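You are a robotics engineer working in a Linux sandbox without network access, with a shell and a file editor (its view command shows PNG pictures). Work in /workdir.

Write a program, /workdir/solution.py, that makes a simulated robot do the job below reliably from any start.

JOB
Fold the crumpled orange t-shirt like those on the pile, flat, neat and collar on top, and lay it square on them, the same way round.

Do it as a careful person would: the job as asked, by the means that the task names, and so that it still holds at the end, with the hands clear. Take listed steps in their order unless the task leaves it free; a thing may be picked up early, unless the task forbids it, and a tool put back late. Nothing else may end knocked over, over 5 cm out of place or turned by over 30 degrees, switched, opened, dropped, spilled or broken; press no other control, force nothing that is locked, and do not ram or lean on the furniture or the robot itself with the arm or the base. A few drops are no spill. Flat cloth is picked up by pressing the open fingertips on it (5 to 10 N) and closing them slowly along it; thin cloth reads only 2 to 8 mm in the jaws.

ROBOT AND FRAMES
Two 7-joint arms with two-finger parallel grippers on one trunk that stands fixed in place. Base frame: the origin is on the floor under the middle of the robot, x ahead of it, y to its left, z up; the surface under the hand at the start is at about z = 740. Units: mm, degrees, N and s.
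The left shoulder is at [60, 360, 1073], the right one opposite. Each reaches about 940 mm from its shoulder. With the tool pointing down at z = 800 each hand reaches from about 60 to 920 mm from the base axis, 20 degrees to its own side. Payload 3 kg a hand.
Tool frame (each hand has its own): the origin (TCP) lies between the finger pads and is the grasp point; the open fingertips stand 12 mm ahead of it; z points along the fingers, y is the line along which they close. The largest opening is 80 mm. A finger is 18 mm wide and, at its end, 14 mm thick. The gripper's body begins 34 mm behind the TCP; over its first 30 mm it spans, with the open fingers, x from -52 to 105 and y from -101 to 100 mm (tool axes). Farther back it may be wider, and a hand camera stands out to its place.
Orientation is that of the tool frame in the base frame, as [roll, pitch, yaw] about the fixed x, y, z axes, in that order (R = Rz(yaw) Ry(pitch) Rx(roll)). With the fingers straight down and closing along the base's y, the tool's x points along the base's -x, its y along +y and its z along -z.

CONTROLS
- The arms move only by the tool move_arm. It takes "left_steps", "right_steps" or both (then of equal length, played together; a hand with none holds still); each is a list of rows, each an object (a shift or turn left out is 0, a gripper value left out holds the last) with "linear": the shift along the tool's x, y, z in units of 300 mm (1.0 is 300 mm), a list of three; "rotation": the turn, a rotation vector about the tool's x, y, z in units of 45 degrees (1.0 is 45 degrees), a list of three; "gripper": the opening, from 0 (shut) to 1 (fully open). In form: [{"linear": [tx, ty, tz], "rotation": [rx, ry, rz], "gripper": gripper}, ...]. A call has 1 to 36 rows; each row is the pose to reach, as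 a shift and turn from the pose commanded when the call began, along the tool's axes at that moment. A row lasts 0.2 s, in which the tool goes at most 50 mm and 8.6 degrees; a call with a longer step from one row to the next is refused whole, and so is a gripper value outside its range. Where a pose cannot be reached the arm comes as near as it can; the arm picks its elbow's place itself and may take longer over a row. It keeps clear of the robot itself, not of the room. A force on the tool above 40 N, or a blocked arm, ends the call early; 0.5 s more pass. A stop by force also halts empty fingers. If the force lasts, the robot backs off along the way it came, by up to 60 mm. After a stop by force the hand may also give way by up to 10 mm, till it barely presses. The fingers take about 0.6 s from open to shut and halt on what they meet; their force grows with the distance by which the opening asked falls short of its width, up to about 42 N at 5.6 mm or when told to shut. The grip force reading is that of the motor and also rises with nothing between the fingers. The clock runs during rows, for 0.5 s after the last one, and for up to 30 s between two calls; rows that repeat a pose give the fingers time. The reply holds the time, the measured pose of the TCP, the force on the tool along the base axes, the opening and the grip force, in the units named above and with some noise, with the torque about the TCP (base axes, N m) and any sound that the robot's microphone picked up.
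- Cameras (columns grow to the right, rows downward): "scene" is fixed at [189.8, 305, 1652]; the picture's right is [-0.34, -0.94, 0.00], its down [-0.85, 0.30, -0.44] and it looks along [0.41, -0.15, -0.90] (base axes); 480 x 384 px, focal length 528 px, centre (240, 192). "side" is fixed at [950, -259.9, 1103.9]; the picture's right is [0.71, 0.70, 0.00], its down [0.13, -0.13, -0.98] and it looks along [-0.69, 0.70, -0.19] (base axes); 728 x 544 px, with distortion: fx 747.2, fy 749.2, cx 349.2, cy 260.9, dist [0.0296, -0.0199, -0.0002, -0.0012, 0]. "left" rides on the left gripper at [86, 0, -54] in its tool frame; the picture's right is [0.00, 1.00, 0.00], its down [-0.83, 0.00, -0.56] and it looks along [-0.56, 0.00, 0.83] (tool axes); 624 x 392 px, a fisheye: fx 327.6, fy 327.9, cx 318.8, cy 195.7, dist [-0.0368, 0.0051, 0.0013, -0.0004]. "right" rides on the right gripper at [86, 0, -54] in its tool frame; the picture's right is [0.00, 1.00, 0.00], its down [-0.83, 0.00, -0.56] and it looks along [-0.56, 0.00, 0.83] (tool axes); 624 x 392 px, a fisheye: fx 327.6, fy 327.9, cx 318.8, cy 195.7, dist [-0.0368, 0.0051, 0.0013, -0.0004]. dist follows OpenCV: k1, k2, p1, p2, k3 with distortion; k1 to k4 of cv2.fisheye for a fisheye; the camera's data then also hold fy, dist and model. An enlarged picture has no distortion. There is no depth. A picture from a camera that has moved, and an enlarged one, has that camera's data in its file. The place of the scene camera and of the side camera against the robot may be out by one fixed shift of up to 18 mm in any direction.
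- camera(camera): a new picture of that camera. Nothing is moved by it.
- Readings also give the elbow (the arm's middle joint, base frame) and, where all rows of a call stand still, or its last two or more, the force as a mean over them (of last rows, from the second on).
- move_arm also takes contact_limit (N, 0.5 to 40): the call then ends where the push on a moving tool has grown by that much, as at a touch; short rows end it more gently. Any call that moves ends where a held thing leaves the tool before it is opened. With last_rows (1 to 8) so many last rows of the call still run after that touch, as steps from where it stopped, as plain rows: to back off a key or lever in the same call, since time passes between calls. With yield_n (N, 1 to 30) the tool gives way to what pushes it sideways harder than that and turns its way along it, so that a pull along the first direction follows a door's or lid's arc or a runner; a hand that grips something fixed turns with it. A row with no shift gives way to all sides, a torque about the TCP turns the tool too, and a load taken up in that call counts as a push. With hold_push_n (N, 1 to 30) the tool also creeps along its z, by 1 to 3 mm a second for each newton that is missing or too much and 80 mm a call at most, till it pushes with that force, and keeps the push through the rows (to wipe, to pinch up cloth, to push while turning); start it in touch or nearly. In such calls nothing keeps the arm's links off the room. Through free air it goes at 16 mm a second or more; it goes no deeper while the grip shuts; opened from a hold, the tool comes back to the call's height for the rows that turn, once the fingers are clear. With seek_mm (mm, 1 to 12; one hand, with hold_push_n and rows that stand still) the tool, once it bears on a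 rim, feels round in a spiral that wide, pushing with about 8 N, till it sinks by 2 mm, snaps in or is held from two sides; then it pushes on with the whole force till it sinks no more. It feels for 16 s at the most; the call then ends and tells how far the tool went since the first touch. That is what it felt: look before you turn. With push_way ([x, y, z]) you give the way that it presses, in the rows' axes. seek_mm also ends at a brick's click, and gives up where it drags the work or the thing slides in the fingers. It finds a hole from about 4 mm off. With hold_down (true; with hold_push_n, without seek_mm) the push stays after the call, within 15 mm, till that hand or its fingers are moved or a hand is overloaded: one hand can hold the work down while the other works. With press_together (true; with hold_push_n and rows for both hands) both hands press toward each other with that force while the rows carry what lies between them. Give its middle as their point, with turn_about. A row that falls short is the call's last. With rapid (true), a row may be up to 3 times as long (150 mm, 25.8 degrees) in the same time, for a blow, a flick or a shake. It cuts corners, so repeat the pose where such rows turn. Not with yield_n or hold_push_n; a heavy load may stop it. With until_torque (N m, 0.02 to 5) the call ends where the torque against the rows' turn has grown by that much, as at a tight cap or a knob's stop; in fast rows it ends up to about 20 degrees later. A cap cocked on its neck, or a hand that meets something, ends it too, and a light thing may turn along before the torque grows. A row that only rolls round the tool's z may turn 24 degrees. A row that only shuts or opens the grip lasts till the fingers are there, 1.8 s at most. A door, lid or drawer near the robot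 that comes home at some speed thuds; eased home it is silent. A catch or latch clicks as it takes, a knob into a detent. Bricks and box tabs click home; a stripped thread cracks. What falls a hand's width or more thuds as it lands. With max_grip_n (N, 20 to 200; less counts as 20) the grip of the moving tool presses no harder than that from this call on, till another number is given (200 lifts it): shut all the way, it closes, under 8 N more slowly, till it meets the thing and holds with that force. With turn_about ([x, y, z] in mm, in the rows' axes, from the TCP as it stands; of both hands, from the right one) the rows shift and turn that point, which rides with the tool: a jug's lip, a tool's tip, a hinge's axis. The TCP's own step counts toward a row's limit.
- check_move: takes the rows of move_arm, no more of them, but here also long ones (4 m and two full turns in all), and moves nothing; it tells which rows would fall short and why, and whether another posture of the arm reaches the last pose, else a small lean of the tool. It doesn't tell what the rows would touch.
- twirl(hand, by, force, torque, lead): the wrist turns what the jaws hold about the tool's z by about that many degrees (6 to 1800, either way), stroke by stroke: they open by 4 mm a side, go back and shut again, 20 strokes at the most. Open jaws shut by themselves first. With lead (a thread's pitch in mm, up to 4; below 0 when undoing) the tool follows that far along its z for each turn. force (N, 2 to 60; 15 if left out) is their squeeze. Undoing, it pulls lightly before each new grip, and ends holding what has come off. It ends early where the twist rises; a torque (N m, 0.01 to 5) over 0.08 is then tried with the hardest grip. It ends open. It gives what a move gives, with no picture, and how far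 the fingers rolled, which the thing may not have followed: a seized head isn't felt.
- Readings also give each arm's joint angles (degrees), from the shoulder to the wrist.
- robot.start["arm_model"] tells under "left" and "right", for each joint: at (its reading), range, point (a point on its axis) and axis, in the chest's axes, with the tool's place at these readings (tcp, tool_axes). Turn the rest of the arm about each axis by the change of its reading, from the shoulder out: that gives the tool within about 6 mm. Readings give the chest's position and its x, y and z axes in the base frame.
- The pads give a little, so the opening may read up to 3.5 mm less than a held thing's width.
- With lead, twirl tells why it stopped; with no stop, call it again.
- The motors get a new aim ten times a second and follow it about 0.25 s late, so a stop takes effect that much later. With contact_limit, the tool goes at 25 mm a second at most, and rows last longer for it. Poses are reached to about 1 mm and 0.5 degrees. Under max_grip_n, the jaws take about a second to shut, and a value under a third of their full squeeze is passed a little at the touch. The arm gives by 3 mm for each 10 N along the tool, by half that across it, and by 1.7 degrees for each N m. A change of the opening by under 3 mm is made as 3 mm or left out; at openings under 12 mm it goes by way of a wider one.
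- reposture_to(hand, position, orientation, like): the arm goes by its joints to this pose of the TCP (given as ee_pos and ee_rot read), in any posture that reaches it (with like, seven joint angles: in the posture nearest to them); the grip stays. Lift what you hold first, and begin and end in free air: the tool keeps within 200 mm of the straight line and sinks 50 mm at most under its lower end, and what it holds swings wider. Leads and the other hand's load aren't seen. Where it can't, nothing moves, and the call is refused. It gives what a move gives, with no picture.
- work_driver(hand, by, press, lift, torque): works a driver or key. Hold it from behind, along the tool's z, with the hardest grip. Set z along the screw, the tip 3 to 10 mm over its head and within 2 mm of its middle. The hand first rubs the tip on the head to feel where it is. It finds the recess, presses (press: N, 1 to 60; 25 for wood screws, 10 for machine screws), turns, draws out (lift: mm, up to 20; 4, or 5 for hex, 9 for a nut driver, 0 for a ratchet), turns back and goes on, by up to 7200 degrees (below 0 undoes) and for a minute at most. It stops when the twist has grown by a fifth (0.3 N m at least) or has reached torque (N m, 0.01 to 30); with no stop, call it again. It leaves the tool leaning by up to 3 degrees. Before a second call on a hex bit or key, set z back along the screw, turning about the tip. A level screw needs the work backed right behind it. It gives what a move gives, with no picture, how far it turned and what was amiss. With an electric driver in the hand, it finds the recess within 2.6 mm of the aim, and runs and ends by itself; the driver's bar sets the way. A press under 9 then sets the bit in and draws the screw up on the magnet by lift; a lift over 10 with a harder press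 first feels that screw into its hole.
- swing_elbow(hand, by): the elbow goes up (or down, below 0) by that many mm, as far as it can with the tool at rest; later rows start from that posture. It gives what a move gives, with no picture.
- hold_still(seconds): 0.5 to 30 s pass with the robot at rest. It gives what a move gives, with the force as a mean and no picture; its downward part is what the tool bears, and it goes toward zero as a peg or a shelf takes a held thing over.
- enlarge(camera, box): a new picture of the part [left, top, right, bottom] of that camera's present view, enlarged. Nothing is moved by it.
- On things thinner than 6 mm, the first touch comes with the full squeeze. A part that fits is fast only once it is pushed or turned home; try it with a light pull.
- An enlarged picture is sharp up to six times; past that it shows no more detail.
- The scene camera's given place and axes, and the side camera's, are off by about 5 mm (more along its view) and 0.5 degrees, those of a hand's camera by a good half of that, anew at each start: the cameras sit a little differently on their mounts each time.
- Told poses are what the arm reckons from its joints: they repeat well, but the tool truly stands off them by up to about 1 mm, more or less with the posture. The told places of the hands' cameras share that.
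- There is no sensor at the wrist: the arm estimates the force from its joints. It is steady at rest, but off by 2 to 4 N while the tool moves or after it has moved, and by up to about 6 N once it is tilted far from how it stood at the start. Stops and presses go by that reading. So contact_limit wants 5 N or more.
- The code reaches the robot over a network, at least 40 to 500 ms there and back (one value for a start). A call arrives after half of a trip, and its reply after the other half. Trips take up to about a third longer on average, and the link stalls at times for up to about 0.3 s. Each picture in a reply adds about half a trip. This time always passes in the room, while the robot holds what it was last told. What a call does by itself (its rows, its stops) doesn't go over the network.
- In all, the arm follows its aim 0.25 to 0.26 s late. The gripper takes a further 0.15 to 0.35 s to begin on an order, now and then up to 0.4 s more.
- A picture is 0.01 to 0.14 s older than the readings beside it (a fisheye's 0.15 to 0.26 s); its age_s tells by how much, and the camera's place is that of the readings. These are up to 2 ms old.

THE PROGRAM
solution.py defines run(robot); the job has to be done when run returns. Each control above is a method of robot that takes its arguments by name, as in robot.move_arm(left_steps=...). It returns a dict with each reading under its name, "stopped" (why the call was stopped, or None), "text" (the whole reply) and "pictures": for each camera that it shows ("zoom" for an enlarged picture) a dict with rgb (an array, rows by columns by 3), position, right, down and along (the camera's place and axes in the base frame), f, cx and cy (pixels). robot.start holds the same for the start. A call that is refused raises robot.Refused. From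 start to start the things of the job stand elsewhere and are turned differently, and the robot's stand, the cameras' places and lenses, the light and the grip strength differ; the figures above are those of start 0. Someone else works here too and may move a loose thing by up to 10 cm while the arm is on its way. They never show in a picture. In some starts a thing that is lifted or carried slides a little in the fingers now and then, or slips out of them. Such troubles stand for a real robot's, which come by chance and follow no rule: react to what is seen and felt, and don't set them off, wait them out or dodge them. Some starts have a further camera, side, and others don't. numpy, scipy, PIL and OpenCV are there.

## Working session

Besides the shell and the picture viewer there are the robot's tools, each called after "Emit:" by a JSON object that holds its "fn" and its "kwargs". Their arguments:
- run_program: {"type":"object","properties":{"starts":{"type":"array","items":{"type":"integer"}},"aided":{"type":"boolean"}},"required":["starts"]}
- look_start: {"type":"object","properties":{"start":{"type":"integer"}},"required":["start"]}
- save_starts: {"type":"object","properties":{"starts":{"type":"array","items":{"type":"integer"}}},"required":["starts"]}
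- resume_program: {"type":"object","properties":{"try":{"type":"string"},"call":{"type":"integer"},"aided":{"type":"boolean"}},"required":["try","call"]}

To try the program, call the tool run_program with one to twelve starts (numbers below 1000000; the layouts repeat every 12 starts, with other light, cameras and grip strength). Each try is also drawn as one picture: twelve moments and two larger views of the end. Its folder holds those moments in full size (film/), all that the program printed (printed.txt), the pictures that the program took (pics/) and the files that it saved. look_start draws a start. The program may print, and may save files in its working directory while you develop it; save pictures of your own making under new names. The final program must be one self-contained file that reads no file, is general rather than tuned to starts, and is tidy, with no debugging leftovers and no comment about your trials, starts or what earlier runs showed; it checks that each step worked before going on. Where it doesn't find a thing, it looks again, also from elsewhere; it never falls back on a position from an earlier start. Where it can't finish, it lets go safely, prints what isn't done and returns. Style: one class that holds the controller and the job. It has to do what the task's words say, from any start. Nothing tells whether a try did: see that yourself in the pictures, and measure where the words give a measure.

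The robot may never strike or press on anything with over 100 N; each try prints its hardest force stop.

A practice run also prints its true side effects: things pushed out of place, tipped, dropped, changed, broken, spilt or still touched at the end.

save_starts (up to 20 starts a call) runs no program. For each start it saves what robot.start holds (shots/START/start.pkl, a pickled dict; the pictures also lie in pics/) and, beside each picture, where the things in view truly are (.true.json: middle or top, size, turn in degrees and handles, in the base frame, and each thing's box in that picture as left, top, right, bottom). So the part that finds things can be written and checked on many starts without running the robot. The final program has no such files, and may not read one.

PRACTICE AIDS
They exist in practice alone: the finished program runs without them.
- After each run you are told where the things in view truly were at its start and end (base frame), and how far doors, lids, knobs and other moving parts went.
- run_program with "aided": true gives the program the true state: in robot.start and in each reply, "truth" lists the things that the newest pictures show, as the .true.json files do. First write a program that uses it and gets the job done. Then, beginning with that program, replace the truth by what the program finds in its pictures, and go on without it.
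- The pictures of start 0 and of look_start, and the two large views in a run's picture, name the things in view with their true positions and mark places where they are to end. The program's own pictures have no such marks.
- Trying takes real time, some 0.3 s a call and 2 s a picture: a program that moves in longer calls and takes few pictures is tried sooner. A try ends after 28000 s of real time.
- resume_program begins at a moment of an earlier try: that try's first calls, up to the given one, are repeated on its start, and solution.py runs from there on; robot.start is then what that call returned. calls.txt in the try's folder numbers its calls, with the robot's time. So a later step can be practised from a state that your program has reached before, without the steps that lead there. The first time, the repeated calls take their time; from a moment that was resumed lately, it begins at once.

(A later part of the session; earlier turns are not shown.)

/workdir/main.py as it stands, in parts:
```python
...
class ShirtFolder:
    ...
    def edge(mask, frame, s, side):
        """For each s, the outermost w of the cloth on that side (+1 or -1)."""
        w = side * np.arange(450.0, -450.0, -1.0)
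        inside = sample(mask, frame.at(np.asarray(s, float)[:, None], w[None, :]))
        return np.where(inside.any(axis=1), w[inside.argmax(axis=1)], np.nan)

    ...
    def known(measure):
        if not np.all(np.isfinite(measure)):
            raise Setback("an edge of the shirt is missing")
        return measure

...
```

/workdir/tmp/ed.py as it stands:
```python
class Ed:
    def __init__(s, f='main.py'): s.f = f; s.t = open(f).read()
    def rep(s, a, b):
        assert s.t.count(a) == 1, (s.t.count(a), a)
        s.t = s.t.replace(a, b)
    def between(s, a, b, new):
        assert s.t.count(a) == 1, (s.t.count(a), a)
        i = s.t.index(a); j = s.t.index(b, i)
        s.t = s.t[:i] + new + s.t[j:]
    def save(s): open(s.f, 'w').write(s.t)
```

```bash
cd /workdir && sed -n 420,760p main.py
```

```text
    def glance(self, hands, height):
        self.pictures = [self.robot.camera(camera=hand)["pictures"][hand] for hand in hands]
        return self.merged(height)

    def merged(self, height):
        views = [self.laid_flat(picture, height) for picture in self.pictures]
        weight = sum(good for _, good in views)
        return sum(colour * good[..., None] for colour, good in views) / np.maximum(weight, 1e-9)[..., None]

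    @staticmethod
    def orange(colour):
        return (colour[..., 0] - colour[..., 1]) / (colour.sum(axis=2) + 20) > 0.11

    def orange_share(self, hand, spot, radius, height, expected=False):
        """The share of the patch around a spot where the hand's camera sees cloth other than as expected."""
        colour = self.glance([hand], height)
        patch = (np.hypot(MAP_X - spot[0], MAP_Y - spot[1]) < radius) & colour.any(axis=2)
        share = np.count_nonzero(patch & (self.orange(colour) != expected)) / max(np.count_nonzero(patch), 1)
        self.note("share", hand, 100 * share, int(patch.sum()))
        return share

    def check_in_place(self, hand, pose):
        if self.orange_share(hand, pose, 50, pose[2] - TABLE_Z - FINGERTIP + 6, self.cloth) > 0.35:
            raise Setback("the shirt is no longer where it was seen")

    def over_corner(self, hand, opening):
        """By the close view just taken, where the hand has the cloth's corner duly between its fingers."""
        frame = Frame(self.aim[hand][:2], heading(-self.closing(hand)))
        side = -np.sign(frame.of(self.middle)[1])
        cloth = self.orange(self.merged(7.0)) & (np.hypot(*frame.of_map()) < 60)
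        w = np.clip(np.nan_to_num(middling(self.edge(cloth, frame, [-30, -25, -20], side)) - side * INSET), -10, 10)
        s = np.clip(np.nan_to_num(middling(self.end(cloth, frame, w + np.array([-9, 0, 9]), 1)) - (opening / 2 - 7)), -12, 12)
        self.note("bite", hand, s, w)
        return frame.at(s, w)

    def survey(self):
        """Find the table and the pile, from several places if need be."""
        middle = np.mean([self.aim[hand][1] for hand in HANDS])
        for x, y in ((510, middle), (620, middle + 50), (450, middle - 100), (450, middle + 200)):
            colour = self.look({"left": (x, y + 150), "right": (x, y - 350)}, 0.0)
            if self.find_pile():
                return self.find_table(colour)
        raise Setback("the pile is not in view")

    def find_table(self, colour):
        cloth = np.any(blobs(self.orange(colour), 40000), axis=0).astype(np.uint8)
        grey = cv2.blur(colour.min(axis=2), (3, 3))
        bright = np.percentile(grey[(cv2.dilate(cloth, disc(60)) > cv2.dilate(cloth, disc(30)))], 60)
        top = (grey > 0.66 * bright) | (cv2.dilate(cloth, disc(12)) > 0)
        top = blobs(cv2.morphologyEx(top.astype(np.uint8), cv2.MORPH_OPEN, disc(10)))[0]
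        self.near_edge = np.median(np.where(top, MAP_X, np.inf).min(axis=0)[top.any(axis=0)])
        front = top.any(axis=1) & (MAP_X[:, 0] < self.near_edge + 350)
        self.left_edge = np.median(np.where(top, MAP_Y, -np.inf).max(axis=1)[front])
        self.right_edge = np.median(np.where(top, MAP_Y, np.inf).min(axis=1)[front])
        self.note("table", self.near_edge, self.left_edge, self.right_edge)

    def find_pile(self):
        """Take the pile's place from the last look; tells whether it was seen whole."""
        found = []
        for mask in blobs(self.orange(self.merged(35.0)), 60000):
            frame, (length, width) = self.rectangle(mask, 0.0)
            if 320 < length < 440 and 250 < width < 340 and area_of(mask) > 0.8 * length * width and abs(frame.angle) < 45:
                found.append((frame, (length, width), mask))
        if found:
            self.pile, self.pile_size, mask = min(found, key=lambda pile: pile[0].origin[1])
            self.pile_mask = cv2.dilate(mask.astype(np.uint8), disc(14)) > 0
            self.note("pile", self.pile.origin, self.pile.angle, np.array(self.pile_size))
        return bool(found)

    @staticmethod
    def rectangle(mask, angle_near):
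        centre, (a, b), angle = cv2.minAreaRect(np.float32(outline_of(mask)))
        return Frame(centre, nearest_turn(angle if a > b else angle + 90, angle_near, 180.0)), (max(a, b), min(a, b))

    def shirt_in(self, colour):
        found = blobs(self.orange(colour) & ~self.pile_mask & (MAP_Y > self.right_edge))
        if not found:
            raise Setback("the shirt is not in view")
        self.note("map", colour, found[0])
        self.middle = points_of(found[0]).mean(axis=0)
        return found[0]

    def look_at_work(self, shift=(0.0, 0.0)):
        x, y = self.work + shift
        colour = self.look({"left": (x + 80, y + 500), "right": (x + 40, y)})
        self.find_pile()
        mask = self.shirt_in(colour)
        self.face_down &= len(self.ink(colour, mask)) < 110
        return mask

    def look_at_pile(self, height):
        self.rise(HANDS, 240)
        return self.look({"left": (self.work[0] + 10, 380), "right": self.pile.origin + [30, 0]}, height)

    @staticmethod
    def ink(colour, mask):
        """The points of the print on the chest: unlike a wrinkle, it is both darker and paler than the cloth around it."""
        def dip(grid, blur, radius):
            grid = cv2.GaussianBlur(grid, (0, 0), blur)
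            return 1 - grid / np.maximum(cv2.morphologyEx(grid, cv2.MORPH_CLOSE, disc(radius)), 0.01)
        tint = (colour[..., 0] - colour[..., 2]) / (colour.sum(axis=2) + 20)
        ink = (np.minimum(dip(colour[..., 0], 0.8, 14), dip(tint, 1.2, 20)) > 0.13) & (cv2.erode(mask.astype(np.uint8), disc(14)) > 0)
        groups = cv2.connectedComponents(cv2.dilate(ink.astype(np.uint8), disc(14)))[1]
        return points_of(ink & (groups == np.argmax(np.bincount(groups[ink], minlength=1))))

    @staticmethod
    def tips(mask):
        """The pointed ends of an outline, most prominent first."""
        outline, middle = outline_of(mask), points_of(mask).mean(axis=0)
        kernel = disc(70).astype(np.float32)
        around = cv2.filter2D(mask.astype(np.float32), -1, kernel / kernel.sum())
        score = np.linalg.norm(outline - middle, axis=1) - 400 * sample(around, outline)
        found = []
        while len(found) < 4 and np.isfinite(score.max()):
            found.append(outline[np.argmax(score)])
            score[np.linalg.norm(outline - found[-1], axis=1) < 200] = -np.inf
        return found

    @staticmethod
    def inward(mask, tip, radius=50):
        cloth = points_of(mask)
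        return heading(cloth[np.linalg.norm(cloth - tip, axis=1) < radius].mean(axis=0) - tip)

    @staticmethod
    def edge(mask, frame, s, side):
        """For each s, the outermost w of the cloth on that side (+1 or -1)."""
        w = side * np.arange(450.0, -450.0, -1.0)
        inside = sample(mask, frame.at(np.asarray(s, float)[:, None], w[None, :]))
        return np.where(inside.any(axis=1), w[inside.argmax(axis=1)], np.nan)

    @staticmethod
    def end(mask, frame, w, side):
        """For each w, the outermost s of the cloth at that end (+1 or -1)."""
        s = side * np.arange(900.0, -900.0, -1.0)
        inside = sample(mask, frame.at(s[None, :], np.asarray(w, float)[:, None]))
        return np.where(inside.any(axis=1), s[inside.argmax(axis=1)], np.nan)

    @staticmethod
    def known(measure):
        if not np.all(np.isfinite(measure)):
            raise Setback("an edge of the shirt is missing")
        return measure

    def side(self, mask, frame, s, side):
        """The w of the cloth's edge on that side, around s."""
        return self.known(middling(self.edge(mask, frame, s + np.arange(-24.0, 25.0, 6.0), side)))

    @staticmethod
    def straight(s, w):
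        s, w = s[np.isfinite(w)], w[np.isfinite(w)]
        if len(s) < 5:
            raise Setback("an edge of the shirt is missing")
        i, j = np.triu_indices(len(s), len(s) // 3)
        slope = np.median((w[j] - w[i]) / (s[j] - s[i]))
        return slope, np.median(w - slope * s)

    @staticmethod
    def well_inside(mask, point, margin):
        """The nearest point that has cloth all around it."""
        inner = points_of(cv2.erode(mask.astype(np.uint8), disc(margin)) > 0)
        if not len(inner):
            raise Setback("too little of the shirt is in view")
        return inner[np.argmin(np.linalg.norm(inner - point, axis=1))]

    def chest_frame(self, mask, toward=90.0, flank_weight=1.0):
        """The frame at the collar of a shirt that lies about that way, and how well collar and right flank fit its outline."""
        depth = sum(cv2.distanceTransform(side.astype(np.uint8), cv2.DIST_L2, 5) for side in (mask, ~mask)) * CELL - CELL / 2
        nearness = 1 / (1 + (depth / 6) ** 2)
        parts = dotted(COLLAR, 6), dotted(FLANK, 14)
        rough = Frame((0, 0), toward)
        s, w = rough.of(outline_of(mask))
        origins = rough.at(*np.meshgrid(s.max() + np.arange(-50, 30, 2), np.arange(w.min(), w.max(), 4))).reshape(-1, 2)
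        best = (0.0,)
        for angle in toward + np.arange(-24.0, 25.0, 1.5):
            fits = [sample(nearness, origins[:, None] + Frame((0, 0), angle).at(*part.T)).mean(axis=1) for part in parts]
            score = fits[0] + flank_weight * fits[1]
            i = np.argmax(score)
            if score[i] > best[0]:
                best = score[i], Frame(origins[i], angle), fits[0][i], fits[1][i]
        self.note("chest", best[1].origin, best[1].angle, 100 * best[2], 100 * best[3])
        return best[1:]

    def hem_frame(self, mask):
        """The frame at the far corner of the hem, how much of that corner is missing, and the hem's slant."""
        outline = outline_of(mask)
        frame = Frame(outline[np.argmax(outline @ unit(-50))], 90.0)
        for _ in range(2):
            s, w = np.arange(30.0, 300.0, 10.0), np.arange(40.0, 220.0, 10.0)
            side, hem = self.straight(s, self.edge(mask, frame, s, -1)), self.straight(w, self.end(mask, frame, w, -1))
            frame = Frame(frame.at(np.polyval(hem, side[1]), side[1]), frame.angle + np.degrees(np.arctan(side[0])))
        missing = np.linalg.norm(outline - frame.origin, axis=1).min()
        self.note("hem", frame.origin, frame.angle, missing, np.degrees(hem[0]))
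        return frame, missing, np.degrees(hem[0])

    @staticmethod
    def sleeve_tip(mask, chest):
        outline = outline_of(mask & (MAP_Y > chest.origin[1] - 330))
        return outline[np.argmax(outline @ unit(chest.angle - 80))]

    def packet_frame(self, mask):
        """The frame, length and width of the folded shirt, from the middle of its right end."""
        frame, size = self.rectangle(mask, 90.0)
        for _ in range(2):
            s = np.arange(40 - size[0] / 2, size[0] / 2 - 80, 10.0)
            near, far = (self.straight(s, self.edge(mask, frame, s, side)) for side in (1, -1))
            frame = Frame(frame.at(0, (near[1] + far[1]) / 2), frame.angle + np.degrees((near[0] + far[0]) / 2))
        w = np.arange(-100.0, 101.0, 10.0)
        first, last = self.known((middling(self.end(mask, frame, w, -1)), np.fmax.reduce(self.end(mask, frame, w, 1))))
        self.note("packet", frame.at(first, 0), frame.angle, last - first, near[1] - far[1], np.degrees(near[0] - far[0]))
        return Frame(frame.at(first, 0), frame.angle), last - first, near[1] - far[1]

    # ---------------------------------------------------------------- the job

    def choose_workplace(self):
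        """Where the middle of the hem is to lie: beside the pile, on the table and in reach of both hands."""
        self.pile_side = self.pile.origin[1] + self.pile_size[1] / 2
        x = max(self.near_edge + 150, 530.0)
        easy, utmost = (352 - np.sqrt(reach ** 2 - (x + 60) ** 2) for reach in (790, 875))
        y = min(max(easy, self.pile_side + 90), max(utmost, self.left_edge - LENGTH - 20))
        x_most = 60 + np.sqrt(818 ** 2 - min(y + 25 + 360, 818) ** 2) - 215
        self.work = np.array([max(self.near_edge + 150, min(x_most, x)), y])
        self.note("work", self.work)

    def spread_out(self, mask):
        self.return_pile()
        self.face_down, self.flips = False, 0
        self.turn_crosswise(self.shake_out(mask))

    def shake_out(self, mask):
        """Lift the shirt by its two most pointed ends and draw it out on the table; the right hand keeps its hold."""
        right, left = sorted(self.tips(mask)[:2], key=lambda tip: tip[1])
        yaw = {"left": -90, "right": 90}
        grips = {}
        for hand, tip in (("left", left), ("right", right)):
            inward = self.inward(mask, tip)
            grips[hand] = place(tip + 22 * unit(inward), 0, nearest_turn(inward, yaw[hand], 180.0))
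        self.pinch(grips, 32, 40, 6)
        y = np.clip(200.0, self.work[1] + 290, self.left_edge - 260)
        far = self.farthest_x("right", y - 225, 700) - 20

        def way(*stations):
            return {hand: [place((x, y + side * 215), height, yaw[hand]) for x, height in stations] for hand, side in (("left", 1), ("right", -1))}
        lift = way((far - 160, 600), (far - 60, 700), (far, 690))
        self.carry({hand: [self.shifted(hand, up=100), *lift[hand]] for hand in HANDS}, ease=6)
        self.note("snap")
        self.carry(way((far - 30, 635), (far - 230, 530), (340, 310)), ease=3)
        self.let_go(["left"])
        self.carry({"right": [self.shifted("right", (-20, -70), -50)]})
        return Frame((750 - LENGTH, y), 0.0)

    def turn_crosswise(self, frame):
        """Take the shoulder on the held side as well, and lay the shirt along the table's edge."""
        colour = self.look({"left": frame.at(LENGTH - 120, -20)})
        mask = self.shirt_in(colour)
        self.face_down = len(self.ink(colour, mask)) < 110
        chest, _, _ = self.chest_frame(mask, frame.angle, 0.0)
        spot = self.well_inside(mask, chest.at(-62, -146), 28)
        self.note("shoulder", spot, chest.of(spot))
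        self.pinch({"left": place(spot, 0, frame.angle)}, WIDE_PINCH)
        self.turn_over(LENGTH + chest.of(spot)[0], 440.0, 90, max(self.work[1] - 45, self.pile_side + 100), (-155, -240))

    def turn_over(self, span, hem_drop, left_yaw, hem_y, ends):
        """Lift the shirt by shoulder and hem till it hangs, and draw it toward the robot, to `ends` from the workplace's x."""
        ys, yaws = {"right": hem_y + 15, "left": hem_y + 15 + span}, {"left": left_yaw, "right": 90}
        drops = {"left": 380.0, "right": hem_drop}
        # The farther the shirt is dragged, the flatter it lies.
        touch = min(self.farthest_x("left", ys["left"] - 50, 500) - 85, self.farthest_x("right", ys["right"], hem_drop + 60) - 50, self.work[0] + 310)
        # The sleeve lands trailing toward the hem. The hem's corner lands before the rest of the lower edge, or it is turned under.
        landing = {"left": [(90, -60, SLEEVE + 60), (150, -65, SLEEVE + 35), (110, -50, SLEEVE - 5), (15, 0, 24), (-35, 0, -8)],
                   "right": [(50, -60, SLEEVE + 30), (60, -65, 100), (40, -50, 60), (-5, 0, -3), (-55, 0, -30)]}
        ways = {}
        for hand, end in zip(HANDS, ends):
            home = max(self.work[0] + end, SHOULDER[hand][0] + np.sqrt(max(290 ** 2 - (ys[hand] - SHOULDER[hand][1]) ** 2, 0)))
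            stations = [(touch + x, y, drops[hand] + height) for x, y, height in landing[hand]]
            stations += [(touch + along * (home - touch), 0, up * drops[hand]) for along, up in ((0.31, 0.81), (0.7, 0.47), (0.94, 0.17))]
            stations += [(home, 0, 24), (max(home, 2 * self.near_edge - home), 0, 16)]
            ways[hand] = [place((min(x, self.farthest_x(hand, ys[hand] + y, height) - 5), ys[hand] + y), height, yaws[hand]) for x, y, height in stations]
        self.carry({hand: [self.shifted(hand, up=60), raised((self.aim[hand] + way[0]) / 2, 130), *way[:2]] for hand, way in ways.items()}, 40, ease=6)
        self.note("touch", touch - self.work[0], span)
        self.carry({hand: way[2:] for hand, way in ways.items()}, 32, ease=2)
        self.let_go(HANDS, (-25, 0))
        self.face_down = not self.face_down

    def fold_near_side(self, mask):
        """Pinch the ends of the far crease and turn the shirt over: that side then lies folded, next to the robot."""
        self.flips, self.smoothed = self.flips + 1, False
        chest, _, _ = self.chest_frame(mask)
        hem, _, _ = self.hem_frame(mask)
        fingers = np.array([-1, 0, 1]) * (WIDE_PINCH / 2 + 4)
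        shoulder = max(-152.0, self.side(mask, chest, -80, -1) + 12)
        flap = 12.0 if shoulder > -152 else HALF_WIDTH - 146
        top = self.known(np.fmin.reduce(self.end(mask, chest, fingers[int(flap < 30):] + shoulder, 1))) - 14
        bottom = self.known(np.fmax.reduce(self.end(mask, hem, fingers[int(flap < 30):] + flap, -1))) + 22
        spots = {"left": chest.at(top, shoulder), "right": hem.at(bottom, flap)}
        line = spots["left"] - spots["right"]
        self.note("spots", spots["left"], spots["right"], np.linalg.norm(line))
        self.pinch({hand: place(spots[hand], 0, heading(line) + turn) for hand, turn in (("left", -180), ("right", 0))}, WIDE_PINCH, least=3.3)
        self.turn_over(LENGTH + top - bottom + 30, 362.0, -90, self.work[1], (-160, -160) if self.face_down else (-122, -127))

    @staticmethod
    def arc(crease, way, length, height):
        """The poses that carry an edge over the crease's pose, along the unit vector `way`."""
        return [crease + [*way * length * along, height + length * up, 0, 0, 0]
                for along, up in ((-0.75, 0.45), (-0.4, 0.72), (0, 0.82), (0.45, 0.68), (0.8, 0.35), (1, 0))]

    def lay_flaw(self, mask):
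        """How far the shirt with one side folded is from its due shape; up to 1 is good."""
        chest, collar_fit, flank_fit = self.chest_frame(mask)
        hem, missing, slant = self.hem_frame(mask)
        flaws = [(1 - collar_fit) / 0.3, (1 - flank_fit) / 0.55, abs(self.side(mask, chest, -90, 1) - WIDTH_AT_CHEST / 2) / 11,
                 abs(self.side(mask, hem, 70, 1) - HALF_WIDTH - WIDTH_AT_HEM / 2) / 18, missing / 14, abs(slant) / 5,
                 self.sleeve_pleat(mask, chest) / 30]
        self.note("lay flaws", np.array(flaws))
        return max(flaws)

    def sleeve_pleat(self, mask, chest):
        return SLEEVE_TIP + chest.of(self.sleeve_tip(mask, chest))[1]

    def smooth_sleeve(self, mask):
        """Draw the far sleeve out to where it lies on a flat shirt."""
        self.smoothed = True
        chest, _, _ = self.chest_frame(mask)
        tip, due = self.sleeve_tip(mask, chest), chest.at(-172, 36 - SLEEVE_TIP)
        self.note("sleeve", chest.angle, chest.of(tip), due)
        self.pinch({"left": place(tip + [-6, 16] @ chest.axes, 0, chest.angle - 132)})
        self.carry({"left": [self.shifted("left", up=10), self.shifted("left", due - self.aim["left"][:2], 16)]}, 16)
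        self.let_go(["left"], -30 * chest.axes[1])

    def fold_far_side(self, mask):
        """Take the far sleeve and the far corner of the hem, and lay them over the back."""
        chest, _, _ = self.chest_frame(mask)
        hem, _, _ = self.hem_frame(mask)
        # The crease is aimed wide by what its rounding takes up.
        at_chest = 0.7 * self.side(mask, chest, -90, 1) - 0.85 * WIDTH_AT_CHEST - 5
        ends = [chest.at(-600, self.side(mask, chest, -600, 1) - WIDTH_AT_HEM - 14), chest.at(-90, at_chest)]
        crease = Frame(ends[1], heading(ends[1] - ends[0]))
        edges = {"left": self.sleeve_tip(mask, chest) - 6 * crease.axes[0], "right": hem.at(22, 0)}
        bites = {"left": 38, "right": 30}
        pleats = {"left": np.clip(self.sleeve_pleat(mask, chest), 0, 30), "right": 0}
        self.note("spots", *crease.of(edges["left"]), *crease.of(edges["right"]), pleats["left"])
```

```bash
cd /workdir && sed -n 760,1061p main.py
```

```text
        self.note("spots", *crease.of(edges["left"]), *crease.of(edges["right"]), pleats["left"])
        # The sleeve stays flat only if the fingers close across its upper seam.
        self.pinch({hand: place(edges[hand] + (bites[hand] - PINCH / 2) * crease.axes[1], 0, crease.angle + turn)
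                    for hand, turn in (("left", -132), ("right", 0))})
        ways = {}
        for hand in HANDS:
            s, w = crease.of(edges[hand]) - [0, pleats[hand]]
            ways[hand] = np.array(self.arc(place(crease.at(s, 0), 0, 0), crease.axes[1], -w - bites[hand] - 2, 13))
            # A grip that is askew to the crease is mirrored by the fold.
            yaw = self.aim[hand][3]
            ways[hand][:, 3] = np.linspace(yaw, 2 * nearest_turn(crease.angle, yaw, 180.0) - yaw, len(ways[hand]))
        self.carry(ways, 28, ease=2)
        self.note("snap")
        self.let_go(HANDS, 45 * crease.axes[1])

    @staticmethod
    def abreast(frame, hand, s, w, height, tilt=0.0):
        """The pose of a hand at the folded shirt's end, tilted along s; one behind the other, the hands lean apart."""
        stretch, aloft = np.linalg.norm(frame.at(s, -abs(w)) - SHOULDER["left"][:2]), np.interp(height, [20, 90], [0, 1])
        if hand == "left":
            low, high = np.interp(stretch, [510, 590], [14, 0]), np.interp(stretch, [700, 780], [20, 0])
        else:
            low, high = -15, np.interp(stretch, [700, 780, 830], [-8, -15, -27])
        lean = tilt * frame.axes[0] + (low + aloft * (high - low)) * frame.axes[0, 1] * frame.axes[1]
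        return place(frame.at(s, w), height, frame.angle - (90 if hand == "right" else 270), lean)

    def corners(self, mask, frame, end):
        """Where each hand takes that end (+1 or -1) of the folded shirt, as (s, w) on its edge."""
        rough = self.known(middling(self.end(mask, frame, np.arange(-100.0, 101.0, 10.0), end)))
        found = {}
        for hand, side in (("left", -1), ("right", 1)):
            w = self.side(mask, frame, rough - end * 47, side) - side * INSET
            found[hand] = np.array([self.known(middling(self.end(mask, frame, w + np.arange(-8.0, 9.0, 4.0), end))), w])
        self.note("corners", *found.values())
        return found

    def strip_flaw(self, mask):
        """How far the shirt with both sides folded is from its due shape; up to 1 is good."""
        frame, length, _ = self.packet_frame(mask)
        chest, collar_fit, _ = self.chest_frame(mask)
        s = np.linspace(40, length - 48, 12)
        due = np.interp(s, [75, length - 90], [WIDTH_AT_HEM, WIDTH_AT_CHEST]) / 2
        bulge = self.known([side * self.edge(mask, frame, s, side) - due for side in (1, -1)])
        flaws = [(1 - collar_fit) / 0.35, abs(frame.of(chest.origin)[1]) / 18, bulge.max() / 14, -bulge.min() / 19]
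        self.note("strip flaws", np.array(flaws), np.int32(bulge).tolist())
        return max(flaws)

    def fold_in_half(self, mask):
        """Draw the strip along till both hands will reach its shoulders, and lay the hem on them."""
        frame, _, _ = self.packet_frame(mask)
        hem, shoulders = self.corners(mask, frame, -1), self.corners(mask, frame, 1)
        self.pinch({hand: self.abreast(frame, hand, s + HEM_BITE / 2 - 5, w, 0) for hand, (s, w) in hem.items()}, HEM_BITE + 10, 22, 6, 3.3, 0.5)
        askew = {hand: self.aim[hand][3] - self.abreast(frame, hand, 0, 0, 0)[3] for hand in HANDS}
        # Held square, the hem draws the strip straight.
        hem = {hand: (np.mean([s for s, _ in hem.values()]), frame.of(self.aim[hand][:2])[1]) for hand in HANDS}
        s, w = shoulders["right"]
        draw = next((draw for draw in range(15, 500, 5) if self.seated("right", self.abreast(frame, "right", s - draw - 8, w, 8, -7), 0) is not None), 500)
        pile = frame.of(self.pile.at(0, self.pile_size[1] / 2))[0]
        draw = min(draw, s - pile - 345)
        # Near the pile the hem is drawn upward, so that it stays clear of it.
        height = np.interp(pile - hem["right"][0] + draw, [-80, 0, 100, 260], [50, 100, 150, 230])
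        sag = np.interp(height, [50, 110, 150, 230], [4, 14, 32, 66])
        drawn = {hand: self.abreast(frame, hand, s + HEM_BITE + sag - draw, w, height) + [0, 0, 0, askew[hand], 0, 0] for hand, (s, w) in hem.items()}
        self.note("draw", draw, height, self.reaching("left", drawn["left"])[1])
        self.carry({hand: [(self.aim[hand] + drawn[hand]) / 2 + [*frame.axes[0] * (sag + draw / 2) / 2, 0.35 * height, 0, 0, 0], drawn[hand]] for hand in HANDS}, 25, ease=2)
        self.note("snap")
        length = np.mean([shoulders[hand][0] - hem[hand][0] for hand in HANDS]) / 2 - HEM_BITE - 12
        ways = {hand: np.array(self.arc(self.abreast(frame, hand, s + HEM_BITE + length - draw, w, 0), frame.axes[0], length, 20)[:4]) for hand, (s, w) in hem.items()}
        for hand, way in ways.items():
            way[:, 3] += askew[hand] * np.array([0.7, 0.3, 0, -0.4])
        self.carry({hand: way[int(height > 140):] for hand, way in ways.items()}, 28, ease=2)
        s, w = frame.of_map()
        window = (np.abs(s - shoulders["right"][0] + draw) < 110) & (np.abs(w) < 220)
        shoulders = self.corners(self.shirt_in(self.glance(HANDS, 6.0) * window[..., None]), frame, 1)
        aside = np.mean([shoulders[hand][1] - 1.04 * hem[hand][1] for hand in HANDS])
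        self.carry({hand: [self.abreast(frame, hand, s - HEM_BITE - short, 1.04 * hem[hand][1] + aside, height) - [0, 0, 0, askew[hand], 0, 0]
                           for short, height in ((55, 110), (10, 40), (2, 19))] for hand, (s, _) in shoulders.items()}, 25, ease=2)
        self.note("snap")
        self.let_go(HANDS, 48 * frame.axes[0])

    def push_pile(self, aside, most_lean):
        """Push the pile to the left (or, below 0, to the right) with both fingertips on its lowest shirt."""
        side = np.sign(aside)
        reach = self.pile_size[1] / 2 + 15

        def pose(push, height, lean):
            return place(self.pile.at(10, side * (push - reach)), height, self.pile.angle + 89, lean * self.pile.axes[1])
        # On the way back the lean keeps the gripper's body off the shirt that has been laid on top.
        leans = range(-most_lean if side < 0 else 0, 0)
        lean = next((lean for lean in leans if np.allclose(self.reaching("right", pose(-35, 6, lean))[0], pose(-35, 6, lean))), 0)
        height = 3 + most_lean / 10
        self.travel({"right": pose(-30, 150, lean)}, 80)
        self.carry({"right": [pose(-25, height, lean)]}, 30, ease=2)
        self.move({"right": [pose(abs(aside), height, lean)]}, 14, ease=3)
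        self.note("snap")
        self.pile = Frame(self.pile.at(0, self.pile.of(self.aim["right"][:2])[1] + side * reach), self.pile.angle)
        back = -35 * side * self.pile.axes[1]
        self.move({"right": [self.shifted("right", back, 8), self.shifted("right", 1.4 * back, 150)]}, 30)

    def bring_pile(self, goal):
        for most_lean in (30, 20, 20, 30, 20, 12):
            if abs(self.pile.of(goal)[1]) > 20:
                self.push_pile(self.pile.of(goal)[1], most_lean)
                self.look_at_pile(9.0)
                self.find_pile()
        if abs(self.pile.of(goal)[1]) > 35:
            raise Setback("the pile does not slide to its place")

    def return_pile(self):
        if self.pile_home is not None:
            self.bring_pile(self.pile_home)
            self.pile_home = None

    def fetch_pile(self, mask):
        """Slide the pile toward the folded shirt till the left hand reaches its far corner, and look at both."""
        self.look_at_pile(9.0)
        self.find_pile()
        if self.pile_home is None:
            self.pile_home = self.pile.origin
        room = self.pile.of(outline_of(mask))[1].min() - self.pile_size[1] / 2 - 30
        need = next((aside for aside in range(0, 900, 5) if np.linalg.norm(self.pile.at(PRINT_AT + PRINT_TO_GRIP, 118 + aside) - SHOULDER["left"][:2]) < 812), room)
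        self.note("aside", need, room)
        self.bring_pile(self.pile.at(0, max(min(room, need), 0)))
        return self.shirt_in(self.merged(9.0))

    def lift_packet(self, mask):
        """Scoop up shoulders and hem together and begin to lift them; gives the frame, the hanging length and each hand's w."""
        frame, _, _ = self.packet_frame(mask)
        corners = self.corners(mask, frame, 1)
        self.pinch({hand: self.abreast(frame, hand, s - PACKET_BITE / 2 + 5, w, 0, -4) for hand, (s, w) in corners.items()}, PACKET_BITE + 10, 36, 6, 3.0, 0.5)
        grips = dict(self.aim)
        askew = {hand: np.array([0, 0, 0, grips[hand][3] - self.abreast(frame, hand, 0, 0, 0)[3], 0, 0]) for hand in HANDS}
        hang = np.mean([s for s, _ in corners.values()]) - PACKET_BITE
        frame = Frame(frame.at(0, np.mean([frame.of(grip[:2])[1] for grip in grips.values()])), frame.angle)
        ws = {hand: 1.02 * frame.of(grip[:2])[1] for hand, grip in grips.items()}
        rising = {hand: self.abreast(frame, hand, hang - 5, w, 50) + askew[hand] for hand, w in ws.items()}
        self.carry({hand: [rising[hand], self.abreast(frame, hand, 0.85 * hang, w, 0.4 * hang)] for hand, w in ws.items()}, 32, ease=2)
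        self.note("hands")
        if max(self.orange_share(hand, frame.at(0.85 * hang + 55, 0.76 * w), 12, 4.0) for hand, w in ws.items()) > 0.4:
            self.carry({hand: [rising[hand], raised(grips[hand], 10)] for hand in HANDS}, 25, ease=2)
            self.let_go(HANDS, PACKET_BITE * frame.axes[0])
            raise Setback("a shoulder stayed on the table")
        return frame, hang, ws, askew

    def recheck_pile(self):
        """With the shirt hanging over it, see whether the pile is still where it was."""
        ahead = MAP_X - self.aim["right"][0]
        window = (np.abs(ahead) > 100) & (np.abs(MAP_Y - self.pile.origin[1]) < 280) & (MAP_Y > self.right_edge)
        for part in blobs(self.orange(self.glance(HANDS, 35.0)) & window, 15000)[:1]:
            frame, _ = self.rectangle(part, 0.0)
            frame = Frame(frame.origin, nearest_turn(frame.angle, self.pile.angle, 90.0))
            s, w = frame.of(outline_of(part))
            now = Frame(frame.at(np.sign(ahead[part].mean()) * (s.max() - self.pile_size[0] / 2), 0), frame.angle)
            self.note("recheck", now.origin - self.pile.origin, now.angle - self.pile.angle, np.ptp(w))
            if abs(np.ptp(w) - self.pile_size[1]) < 25 and np.linalg.norm(now.origin - self.pile.origin) > 20:
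                self.pile_home = self.pile_home + now.origin - self.pile.origin
                self.pile = now

    def top_frame(self):
        """The frame on the pile in which the hands stand abreast: s runs from the collar to the fold."""
        return Frame(self.pile.at(0, 2), self.pile.angle + 180)

    def hang_straight(self, frame, hang, ws):
        """Raise one hand and lower the other till the shirt hangs straight; gives the length that hangs from each."""
        hangs = dict.fromkeys(HANDS, hang)
        for _ in range(3):
            self.state = self.robot.hold_still(seconds=0.5)
            ends = {}
            for hand, w in ws.items():
                cloth = self.orange(self.glance([hand], HANGING)) & (self.pile.of_map()[1] > self.pile_size[1] / 2 + 15)
                ends[hand] = self.known(np.fmax.reduce(np.sign(w) * self.edge(cloth, frame, np.arange(-40, 41, 4), np.sign(w))))
            aside = (ends["right"] - ends["left"]) / 2
            self.note("hanging", ends, hangs)
            if sum(ends.values()) > 340 or abs(aside) > 60:
                raise Setback("the folded shirt has fallen open")
            if abs(aside) < 4:
                break
            hangs = {hand: hang + np.clip(hangs[hand] - hang - aside * w / hang, -22, 22) for hand, w in ws.items()}
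            self.carry({hand: [self.abreast(frame, hand, 0, w, HANGING + hangs[hand])] for hand, w in ws.items()}, 4, ease=3)
        return hangs

    def lay_on_pile(self, mask):
        """Lift the folded shirt till it hangs, set its fold at the pile's near edge and lay it forward."""
        frame, hang, ws, askew = self.lift_packet(self.fetch_pile(mask))
        top = self.top_frame()
        x, y = frame.at(0.2 * hang, 0)
        beside = 560, max(y, self.pile.origin[1] + self.pile_size[1] / 2 + 205), top.angle
        turning = [Frame((x, y), angle) for x, y, angle in np.linspace((x, y, frame.angle), beside, 6)]
        self.carry({hand: [self.abreast(frame, hand, 0.6 * hang, w, 0.68 * hang),
                           *[self.abreast(turned, hand, 0, w, HANGING + hang) for turned in turning]] for hand, w in ws.items()}, 32, ease=4)
        self.note("hands")
        hangs = self.hang_straight(turning[-1], hang, ws)
        if not -25 < self.twist("right") < 40:
            self.twist_right_arm(10)
        self.carry({hand: [self.abreast(top, hand, top.origin[0] - 510, w, PILE_HEIGHT + hangs[hand] + 50)] for hand, w in ws.items()}, 32, ease=4)
        # A twisted upper arm and tilted hands keep the right elbow from backing out to the side.
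        for _ in range(3):
            if not 16 < self.twist("right") < 45:
                self.twist_right_arm(40)
        self.note("snap")
        self.recheck_pile()
        top, touch = self.top_frame(), hang - 5 - LANDING
        self.carry({hand: [self.abreast(top, hand, touch, w, PILE_HEIGHT + hangs[hand] + 45, 25)] for hand, w in ws.items()}, 25, ease=4)
        stations = (0, 1.1), (0.02, 0.98), (0.22, 0.875), (0.54, 0.64), (0.77, 0.41), (0.94, 0.19), (1, 0.07)
        self.carry({hand: [self.abreast(top, hand, touch - along * (hangs[hand] - 5), w, PILE_HEIGHT + up * hangs[hand], 25 * (1 - along))
                           - along * askew[hand] for along, up in stations] for hand, w in ws.items()}, 25, ease=2)
        self.note("snap")
        self.let_go(HANDS, -(PACKET_BITE + 5) * top.axes[0])

    def inspect(self):
        """Look at the shirt on the pile; gives the frame of its print and how far the cloth extends on each side."""
        colour = self.look_at_pile(50.0)
        found = [mask for mask in blobs(self.orange(colour)) if sample(mask, self.pile.origin)]
        if not found:
            raise Setback("the pile is not in view")
        self.note("map", colour, found[0])
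        ink = self.ink(colour, found[0])
        centre, size, angle = cv2.minAreaRect(np.float32(ink)) if len(ink) > 110 else (None, (0, 0), None)
        self.note("print", len(ink), np.array(size))
        if not (105 < max(size) < 160 and min(size) < 55):
            raise Setback("the shirt does not lie with its chest on top")
        s, w = self.pile.of(outline_of(found[0]))
        extent = {"collar": s.max() + 6, "fold": -s.min(), "left": w.max(), "right": -w.min()}
        self.note("inspect", self.pile.of(centre), nearest_turn(angle, 0, 90.0) - self.pile.angle, np.array(list(extent.values())),
                  "front", self.end(found[0], self.pile, [125, 110, 76, 0, -76, -110, -125], 1) + 6, "back", self.end(found[0], self.pile, [110, 0, -110], -1),
                  "left", self.edge(found[0], self.pile, [-150, 0, 120], 1), "right", self.edge(found[0], self.pile, [-150, 0, 120], -1))
        return Frame(centre, nearest_turn(angle, self.pile.angle, 90.0)), extent

    def draw_out_chest(self, logo):
        """Pinch the chest behind the shoulders and draw it forward over the hem, which stays behind."""
        top, ws = self.top_frame(), {"left": -110, "right": 110}
        start, goal = self.pile.of(logo.origin)[0] + PRINT_TO_GRIP, PRINT_AT + PRINT_TO_GRIP - 9
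        skew = np.radians(logo.angle - self.pile.angle) / 2
        self.middle = self.pile.at(-150, 0)
        # The front finger stays put, so that it does not sweep the hem into the grip.
        self.pinch({hand: self.abreast(top, hand, -start - skew * w, w, PILE_HEIGHT) for hand, w in ws.items()}, 40, 36, 5, 2.0, -1)
        self.carry({hand: [self.abreast(top, hand, -np.interp(along, [0, 1], [start + 16 + skew * w, goal]), 1.02 * w, PILE_HEIGHT + height)
                           for along, height in ((0.05, 38), (0.88, 38), (1, 12))] for hand, w in ws.items()}, 16, ease=2)
        self.note("hands")
        self.let_go(HANDS, -20 * top.axes[0])

    def square_up(self):
        logo, extent = self.inspect()
        for _ in range(2):
            if self.pile.of(logo.origin)[0] > PRINT_AT - 30:
                break
            self.draw_out_chest(logo)
            logo, extent = self.inspect()

    def next_step(self, mask):
        """The step that the shirt's outline calls for."""
        frame, (length, width) = self.rectangle(mask, 90.0)
        crosswise = abs(frame.angle - 90) < 25
        folded = crosswise and self.face_down and width < 335 and area_of(mask) > 0.82 * length * width
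        if folded and 300 < length < 420:
            return self.lay_on_pile
        if not (crosswise and 590 < length < 760 and area_of(mask) > 150000):
            return self.spread_out
        leeway = 0.8 + 0.2 * self.flips
        if folded and self.strip_flaw(mask) < leeway:
            return self.fold_in_half
        if not folded and self.face_down and self.flips:
            if not self.smoothed and 28 < self.sleeve_pleat(mask, self.chest_frame(mask)[0]) < 95:
                return self.smooth_sleeve
            if self.lay_flaw(mask) < leeway:
                return self.fold_far_side
        return self.fold_near_side if self.flips < MOST_FLIPS else self.spread_out

    def fold(self):
        """Look and take the next step, till the shirt lies on the pile."""
        shift = np.zeros(2)
        for count in range(MOST_STEPS):
            if self.pile_home is None:
                self.choose_workplace()
            try:
                mask = self.look_at_work(shift)
                step = self.next_step(mask)
                self.note("STEP", step.__name__, self.flips, self.face_down)
                step(mask)
                if step == self.lay_on_pile:
                    return
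                shift = np.zeros(2)
            except Setback as trouble:
                print("Trying again:", trouble)
                self.note("SETBACK", trouble)
                self.put_down()
                shift = 60 * unit(135 * count)
        raise Setback("the shirt could not be folded")

    def run(self):
        for steps in ((self.survey, self.fold, self.square_up), (self.return_pile,)):
            try:
                for step in steps:
                    step()
            except Setback as trouble:
                print("Not done:", trouble)
                self.put_down()
        self.note("end")


def run(robot):
    ShirtFolder(robot).run()
```

```bash
cd /workdir && python - <<'E'
import sys; sys.path.insert(0,'tmp')
from ed import Ed
e=Ed('main.py')
e.rep("bulge = self.known([side * self.edge(mask, frame, s, side) - due for side in (1, -1)])","bulge = self.known(np.array([side * self.edge(mask, frame, s, side) - due for side in (1, -1)]))")
e.save()
E
cat tmp/mock.py; cat main.py tmp/dev.py > solution.py; for s in 0 3; do python tmp/mock.py 020 $s 2>&1 | tail -5; done
```

```text
# dry run of main.py on recorded maps: python tmp/mock.py RUN start [v]
import sys, pickle, cv2, numpy as np
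sys.path.insert(0, '.')
import main; from main import *
run_, st = sys.argv[1], int(sys.argv[2]); V = len(sys.argv) > 3
np.set_printoptions(precision=1, suppress=True, legacy="1.25", linewidth=200)
class Fake:
    class Refused(Exception): pass
    def __init__(s):
        s.start = pickle.load(open(f'shots/{st}/start.pkl', 'rb')); s.s = dict(s.start); s.s['text'] = ''; s.s['stopped'] = None; s.t = 0; s.s['right_elbow'] = [60, -360, 1400]
    def move_arm(s, contact_limit=None, **kw):
        s.s = dict(s.s); n = 0
        for h in HANDS:
            rows = kw.get(h + '_steps')
            if not rows: continue
            n = len(rows); assert n <= 36
            R = Rotation.from_euler('xyz', s.s[h + '_ee_rot'], degrees=True); p = np.array(s.s[h + '_ee_pos']); lp, lR = p, R
            for r in rows:
                q = p + R.apply(np.array(r['linear']) * 300); Q = R * Rotation.from_rotvec(np.array(r['rotation']) * 45, degrees=True)
                assert np.linalg.norm(q - lp) <= 50 and np.degrees((lR.inv() * Q).magnitude()) <= 8.6
                low = (q + Q.apply([(105, 0, -34), (-52, 0, -34), (25, 100, -34), (25, -100, -34), (-25, 100, -34), (-25, -100, -34)]))[:, 2].min() - 740
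                if low < 4: print('   LOW', h, q, round(low))
                lp, lR = q, Q
            s.s[h + '_ee_pos'] = q.tolist(); s.s[h + '_ee_rot'] = Q.as_euler('xyz', degrees=True).tolist()
            if 'gripper' in r: s.s[h + '_opening'] = max(r['gripper'] * 80, 6)
        s.t += n * .2 + .8; s.s['time'] = s.t
        return s.s
    def reposture_to(s, **kw): return s.s
    def hold_still(s, **kw): return s.s
    def camera(s, camera): return {'pictures': {camera: None}}
def load(k): return cv2.imread(f'runs/{run_}_start{st}/map{k:02d}.png', -1)
class M(ShirtFolder):
    k = 1
    def note(s, tag, *w):
        if tag == 'draw': s.draw = int(w[0])
        if tag == 'move':
            miss = [round(s.reaching(h, s.aim[h])[1]) for h in HANDS]
            if V or max(miss) > 0: print('  ', *[s.aim[h].round() for h in HANDS], miss, round(s.robot.t))
        elif tag not in ('map', 'snap', 'hands') and (V or tag not in ('pile', 'chest', 'hem', 'work', 'packet', 'corners', 'spots')): print(tag, *[round(x, 1) if isinstance(x, float) else x for x in w])
    def orange_share(s, *a): return 0
    def hang_straight(s, f, hang, ws): return {'left': hang+8, 'right': hang-8}
    def over_corner(s, hand, o): return s.aim[hand][:2]
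    def sleeve_pleat(s, *a): return min(ShirtFolder.sleeve_pleat(s, *a), 10)
    def lay_flaw(s, m): ShirtFolder.lay_flaw(s, m); return 0
    def strip_flaw(s, m): ShirtFolder.strip_flaw(s, m); return 0
    def let_go(s, *a): ShirtFolder.let_go(s, *a); s.k += 1
    def glance(s, hands, height):
        if s.k < 5 or (s.k == 5 and not s.holding): s.col = load(s.k)[..., 2::-1].astype(np.float32)
        else:
            m = np.roll(load(5)[..., 3] == 255, s.draw // 2, axis=1)
            m &= MAP_Y > MAP_Y[m].max() - 355
            a, b = s.pile.of_map()
            m = (m if s.k < 7 else False) | ((abs(a) < 178) & (abs(b) < 141))
            s.col = np.where(m[..., None], np.float32([200, 100, 50]), np.float32([200, 200, 200]))
            if s.k >= 7: s.col[(abs(a - (-90 if s.k == 7 else 10)) < 10) & (abs(b) < 66)] = (100, 60, 55)
        return s.col
    def merged(s, h): return s.col
m = M(Fake()); m.run(); print('work', m.work, 'time', m.robot.t)
inspect [-90.4   0.8] -0.6 [184. 178. 141. 141.] front [184. 184. 184. 183. 184. 184. 184.] back [-177. -178. -177.] left [141. 141. 140.] right [-140. -140. -141.]
print 660 [130.  18.]
inspect [ 9.6 -0.1] -0.6 [184. 178. 141. 141.] front [184. 184. 184. 183. 184. 184. 184.] back [-177. -178. -177.] left [141. 141. 140.] right [-140. -140. -141.]
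end
work [481.2 129.2] time 219.59999999999997
inspect [-89.8  -0.6] -0.5 [184. 178. 141. 141.] front [183. 183. 184. 184. 183. 183. 183.] back [-178. -177. -178.] left [141. 140. 141.] right [-140. -141. -140.]
print 660 [130.  18.]
inspect [10.2  0.6] -0.5 [184. 178. 141. 141.] front [183. 183. 184. 184. 183. 183. 183.] back [-178. -177. -178.] left [141. 140. 141.] right [-140. -141. -140.]
end
work [ 568. -121.] time 253.99999999999986
```

```bash
cd /workdir && for s in 1 2 4 5 6 7 8 9 10 11; do echo == $s; python tmp/mock.py 020 $s 2>&1 | grep -i -E "error|Traceback|LOW|SETBACK|Not done|time" | head -5; done
```

```text
== 1
work [ 530. -220.] time 253.59999999999985
== 2
work [ 530.  -173.4] time 250.7999999999999
== 4
work [ 568.  -127.3] time 252.39999999999986
== 5
work [ 566. -178.] time 256.1999999999999
== 6
work [ 568. -172.] time 255.5999999999999
== 7
work [ 530.  -169.5] time 249.99999999999986
== 8
work [568.  -17.6] time 248.1999999999999
== 9
work [ 530.  -173.4] time 250.39999999999986
== 10
work [480.7 129.8] time 219.99999999999994
== 11
work [ 530.  -294.2] time 257.1999999999999
```

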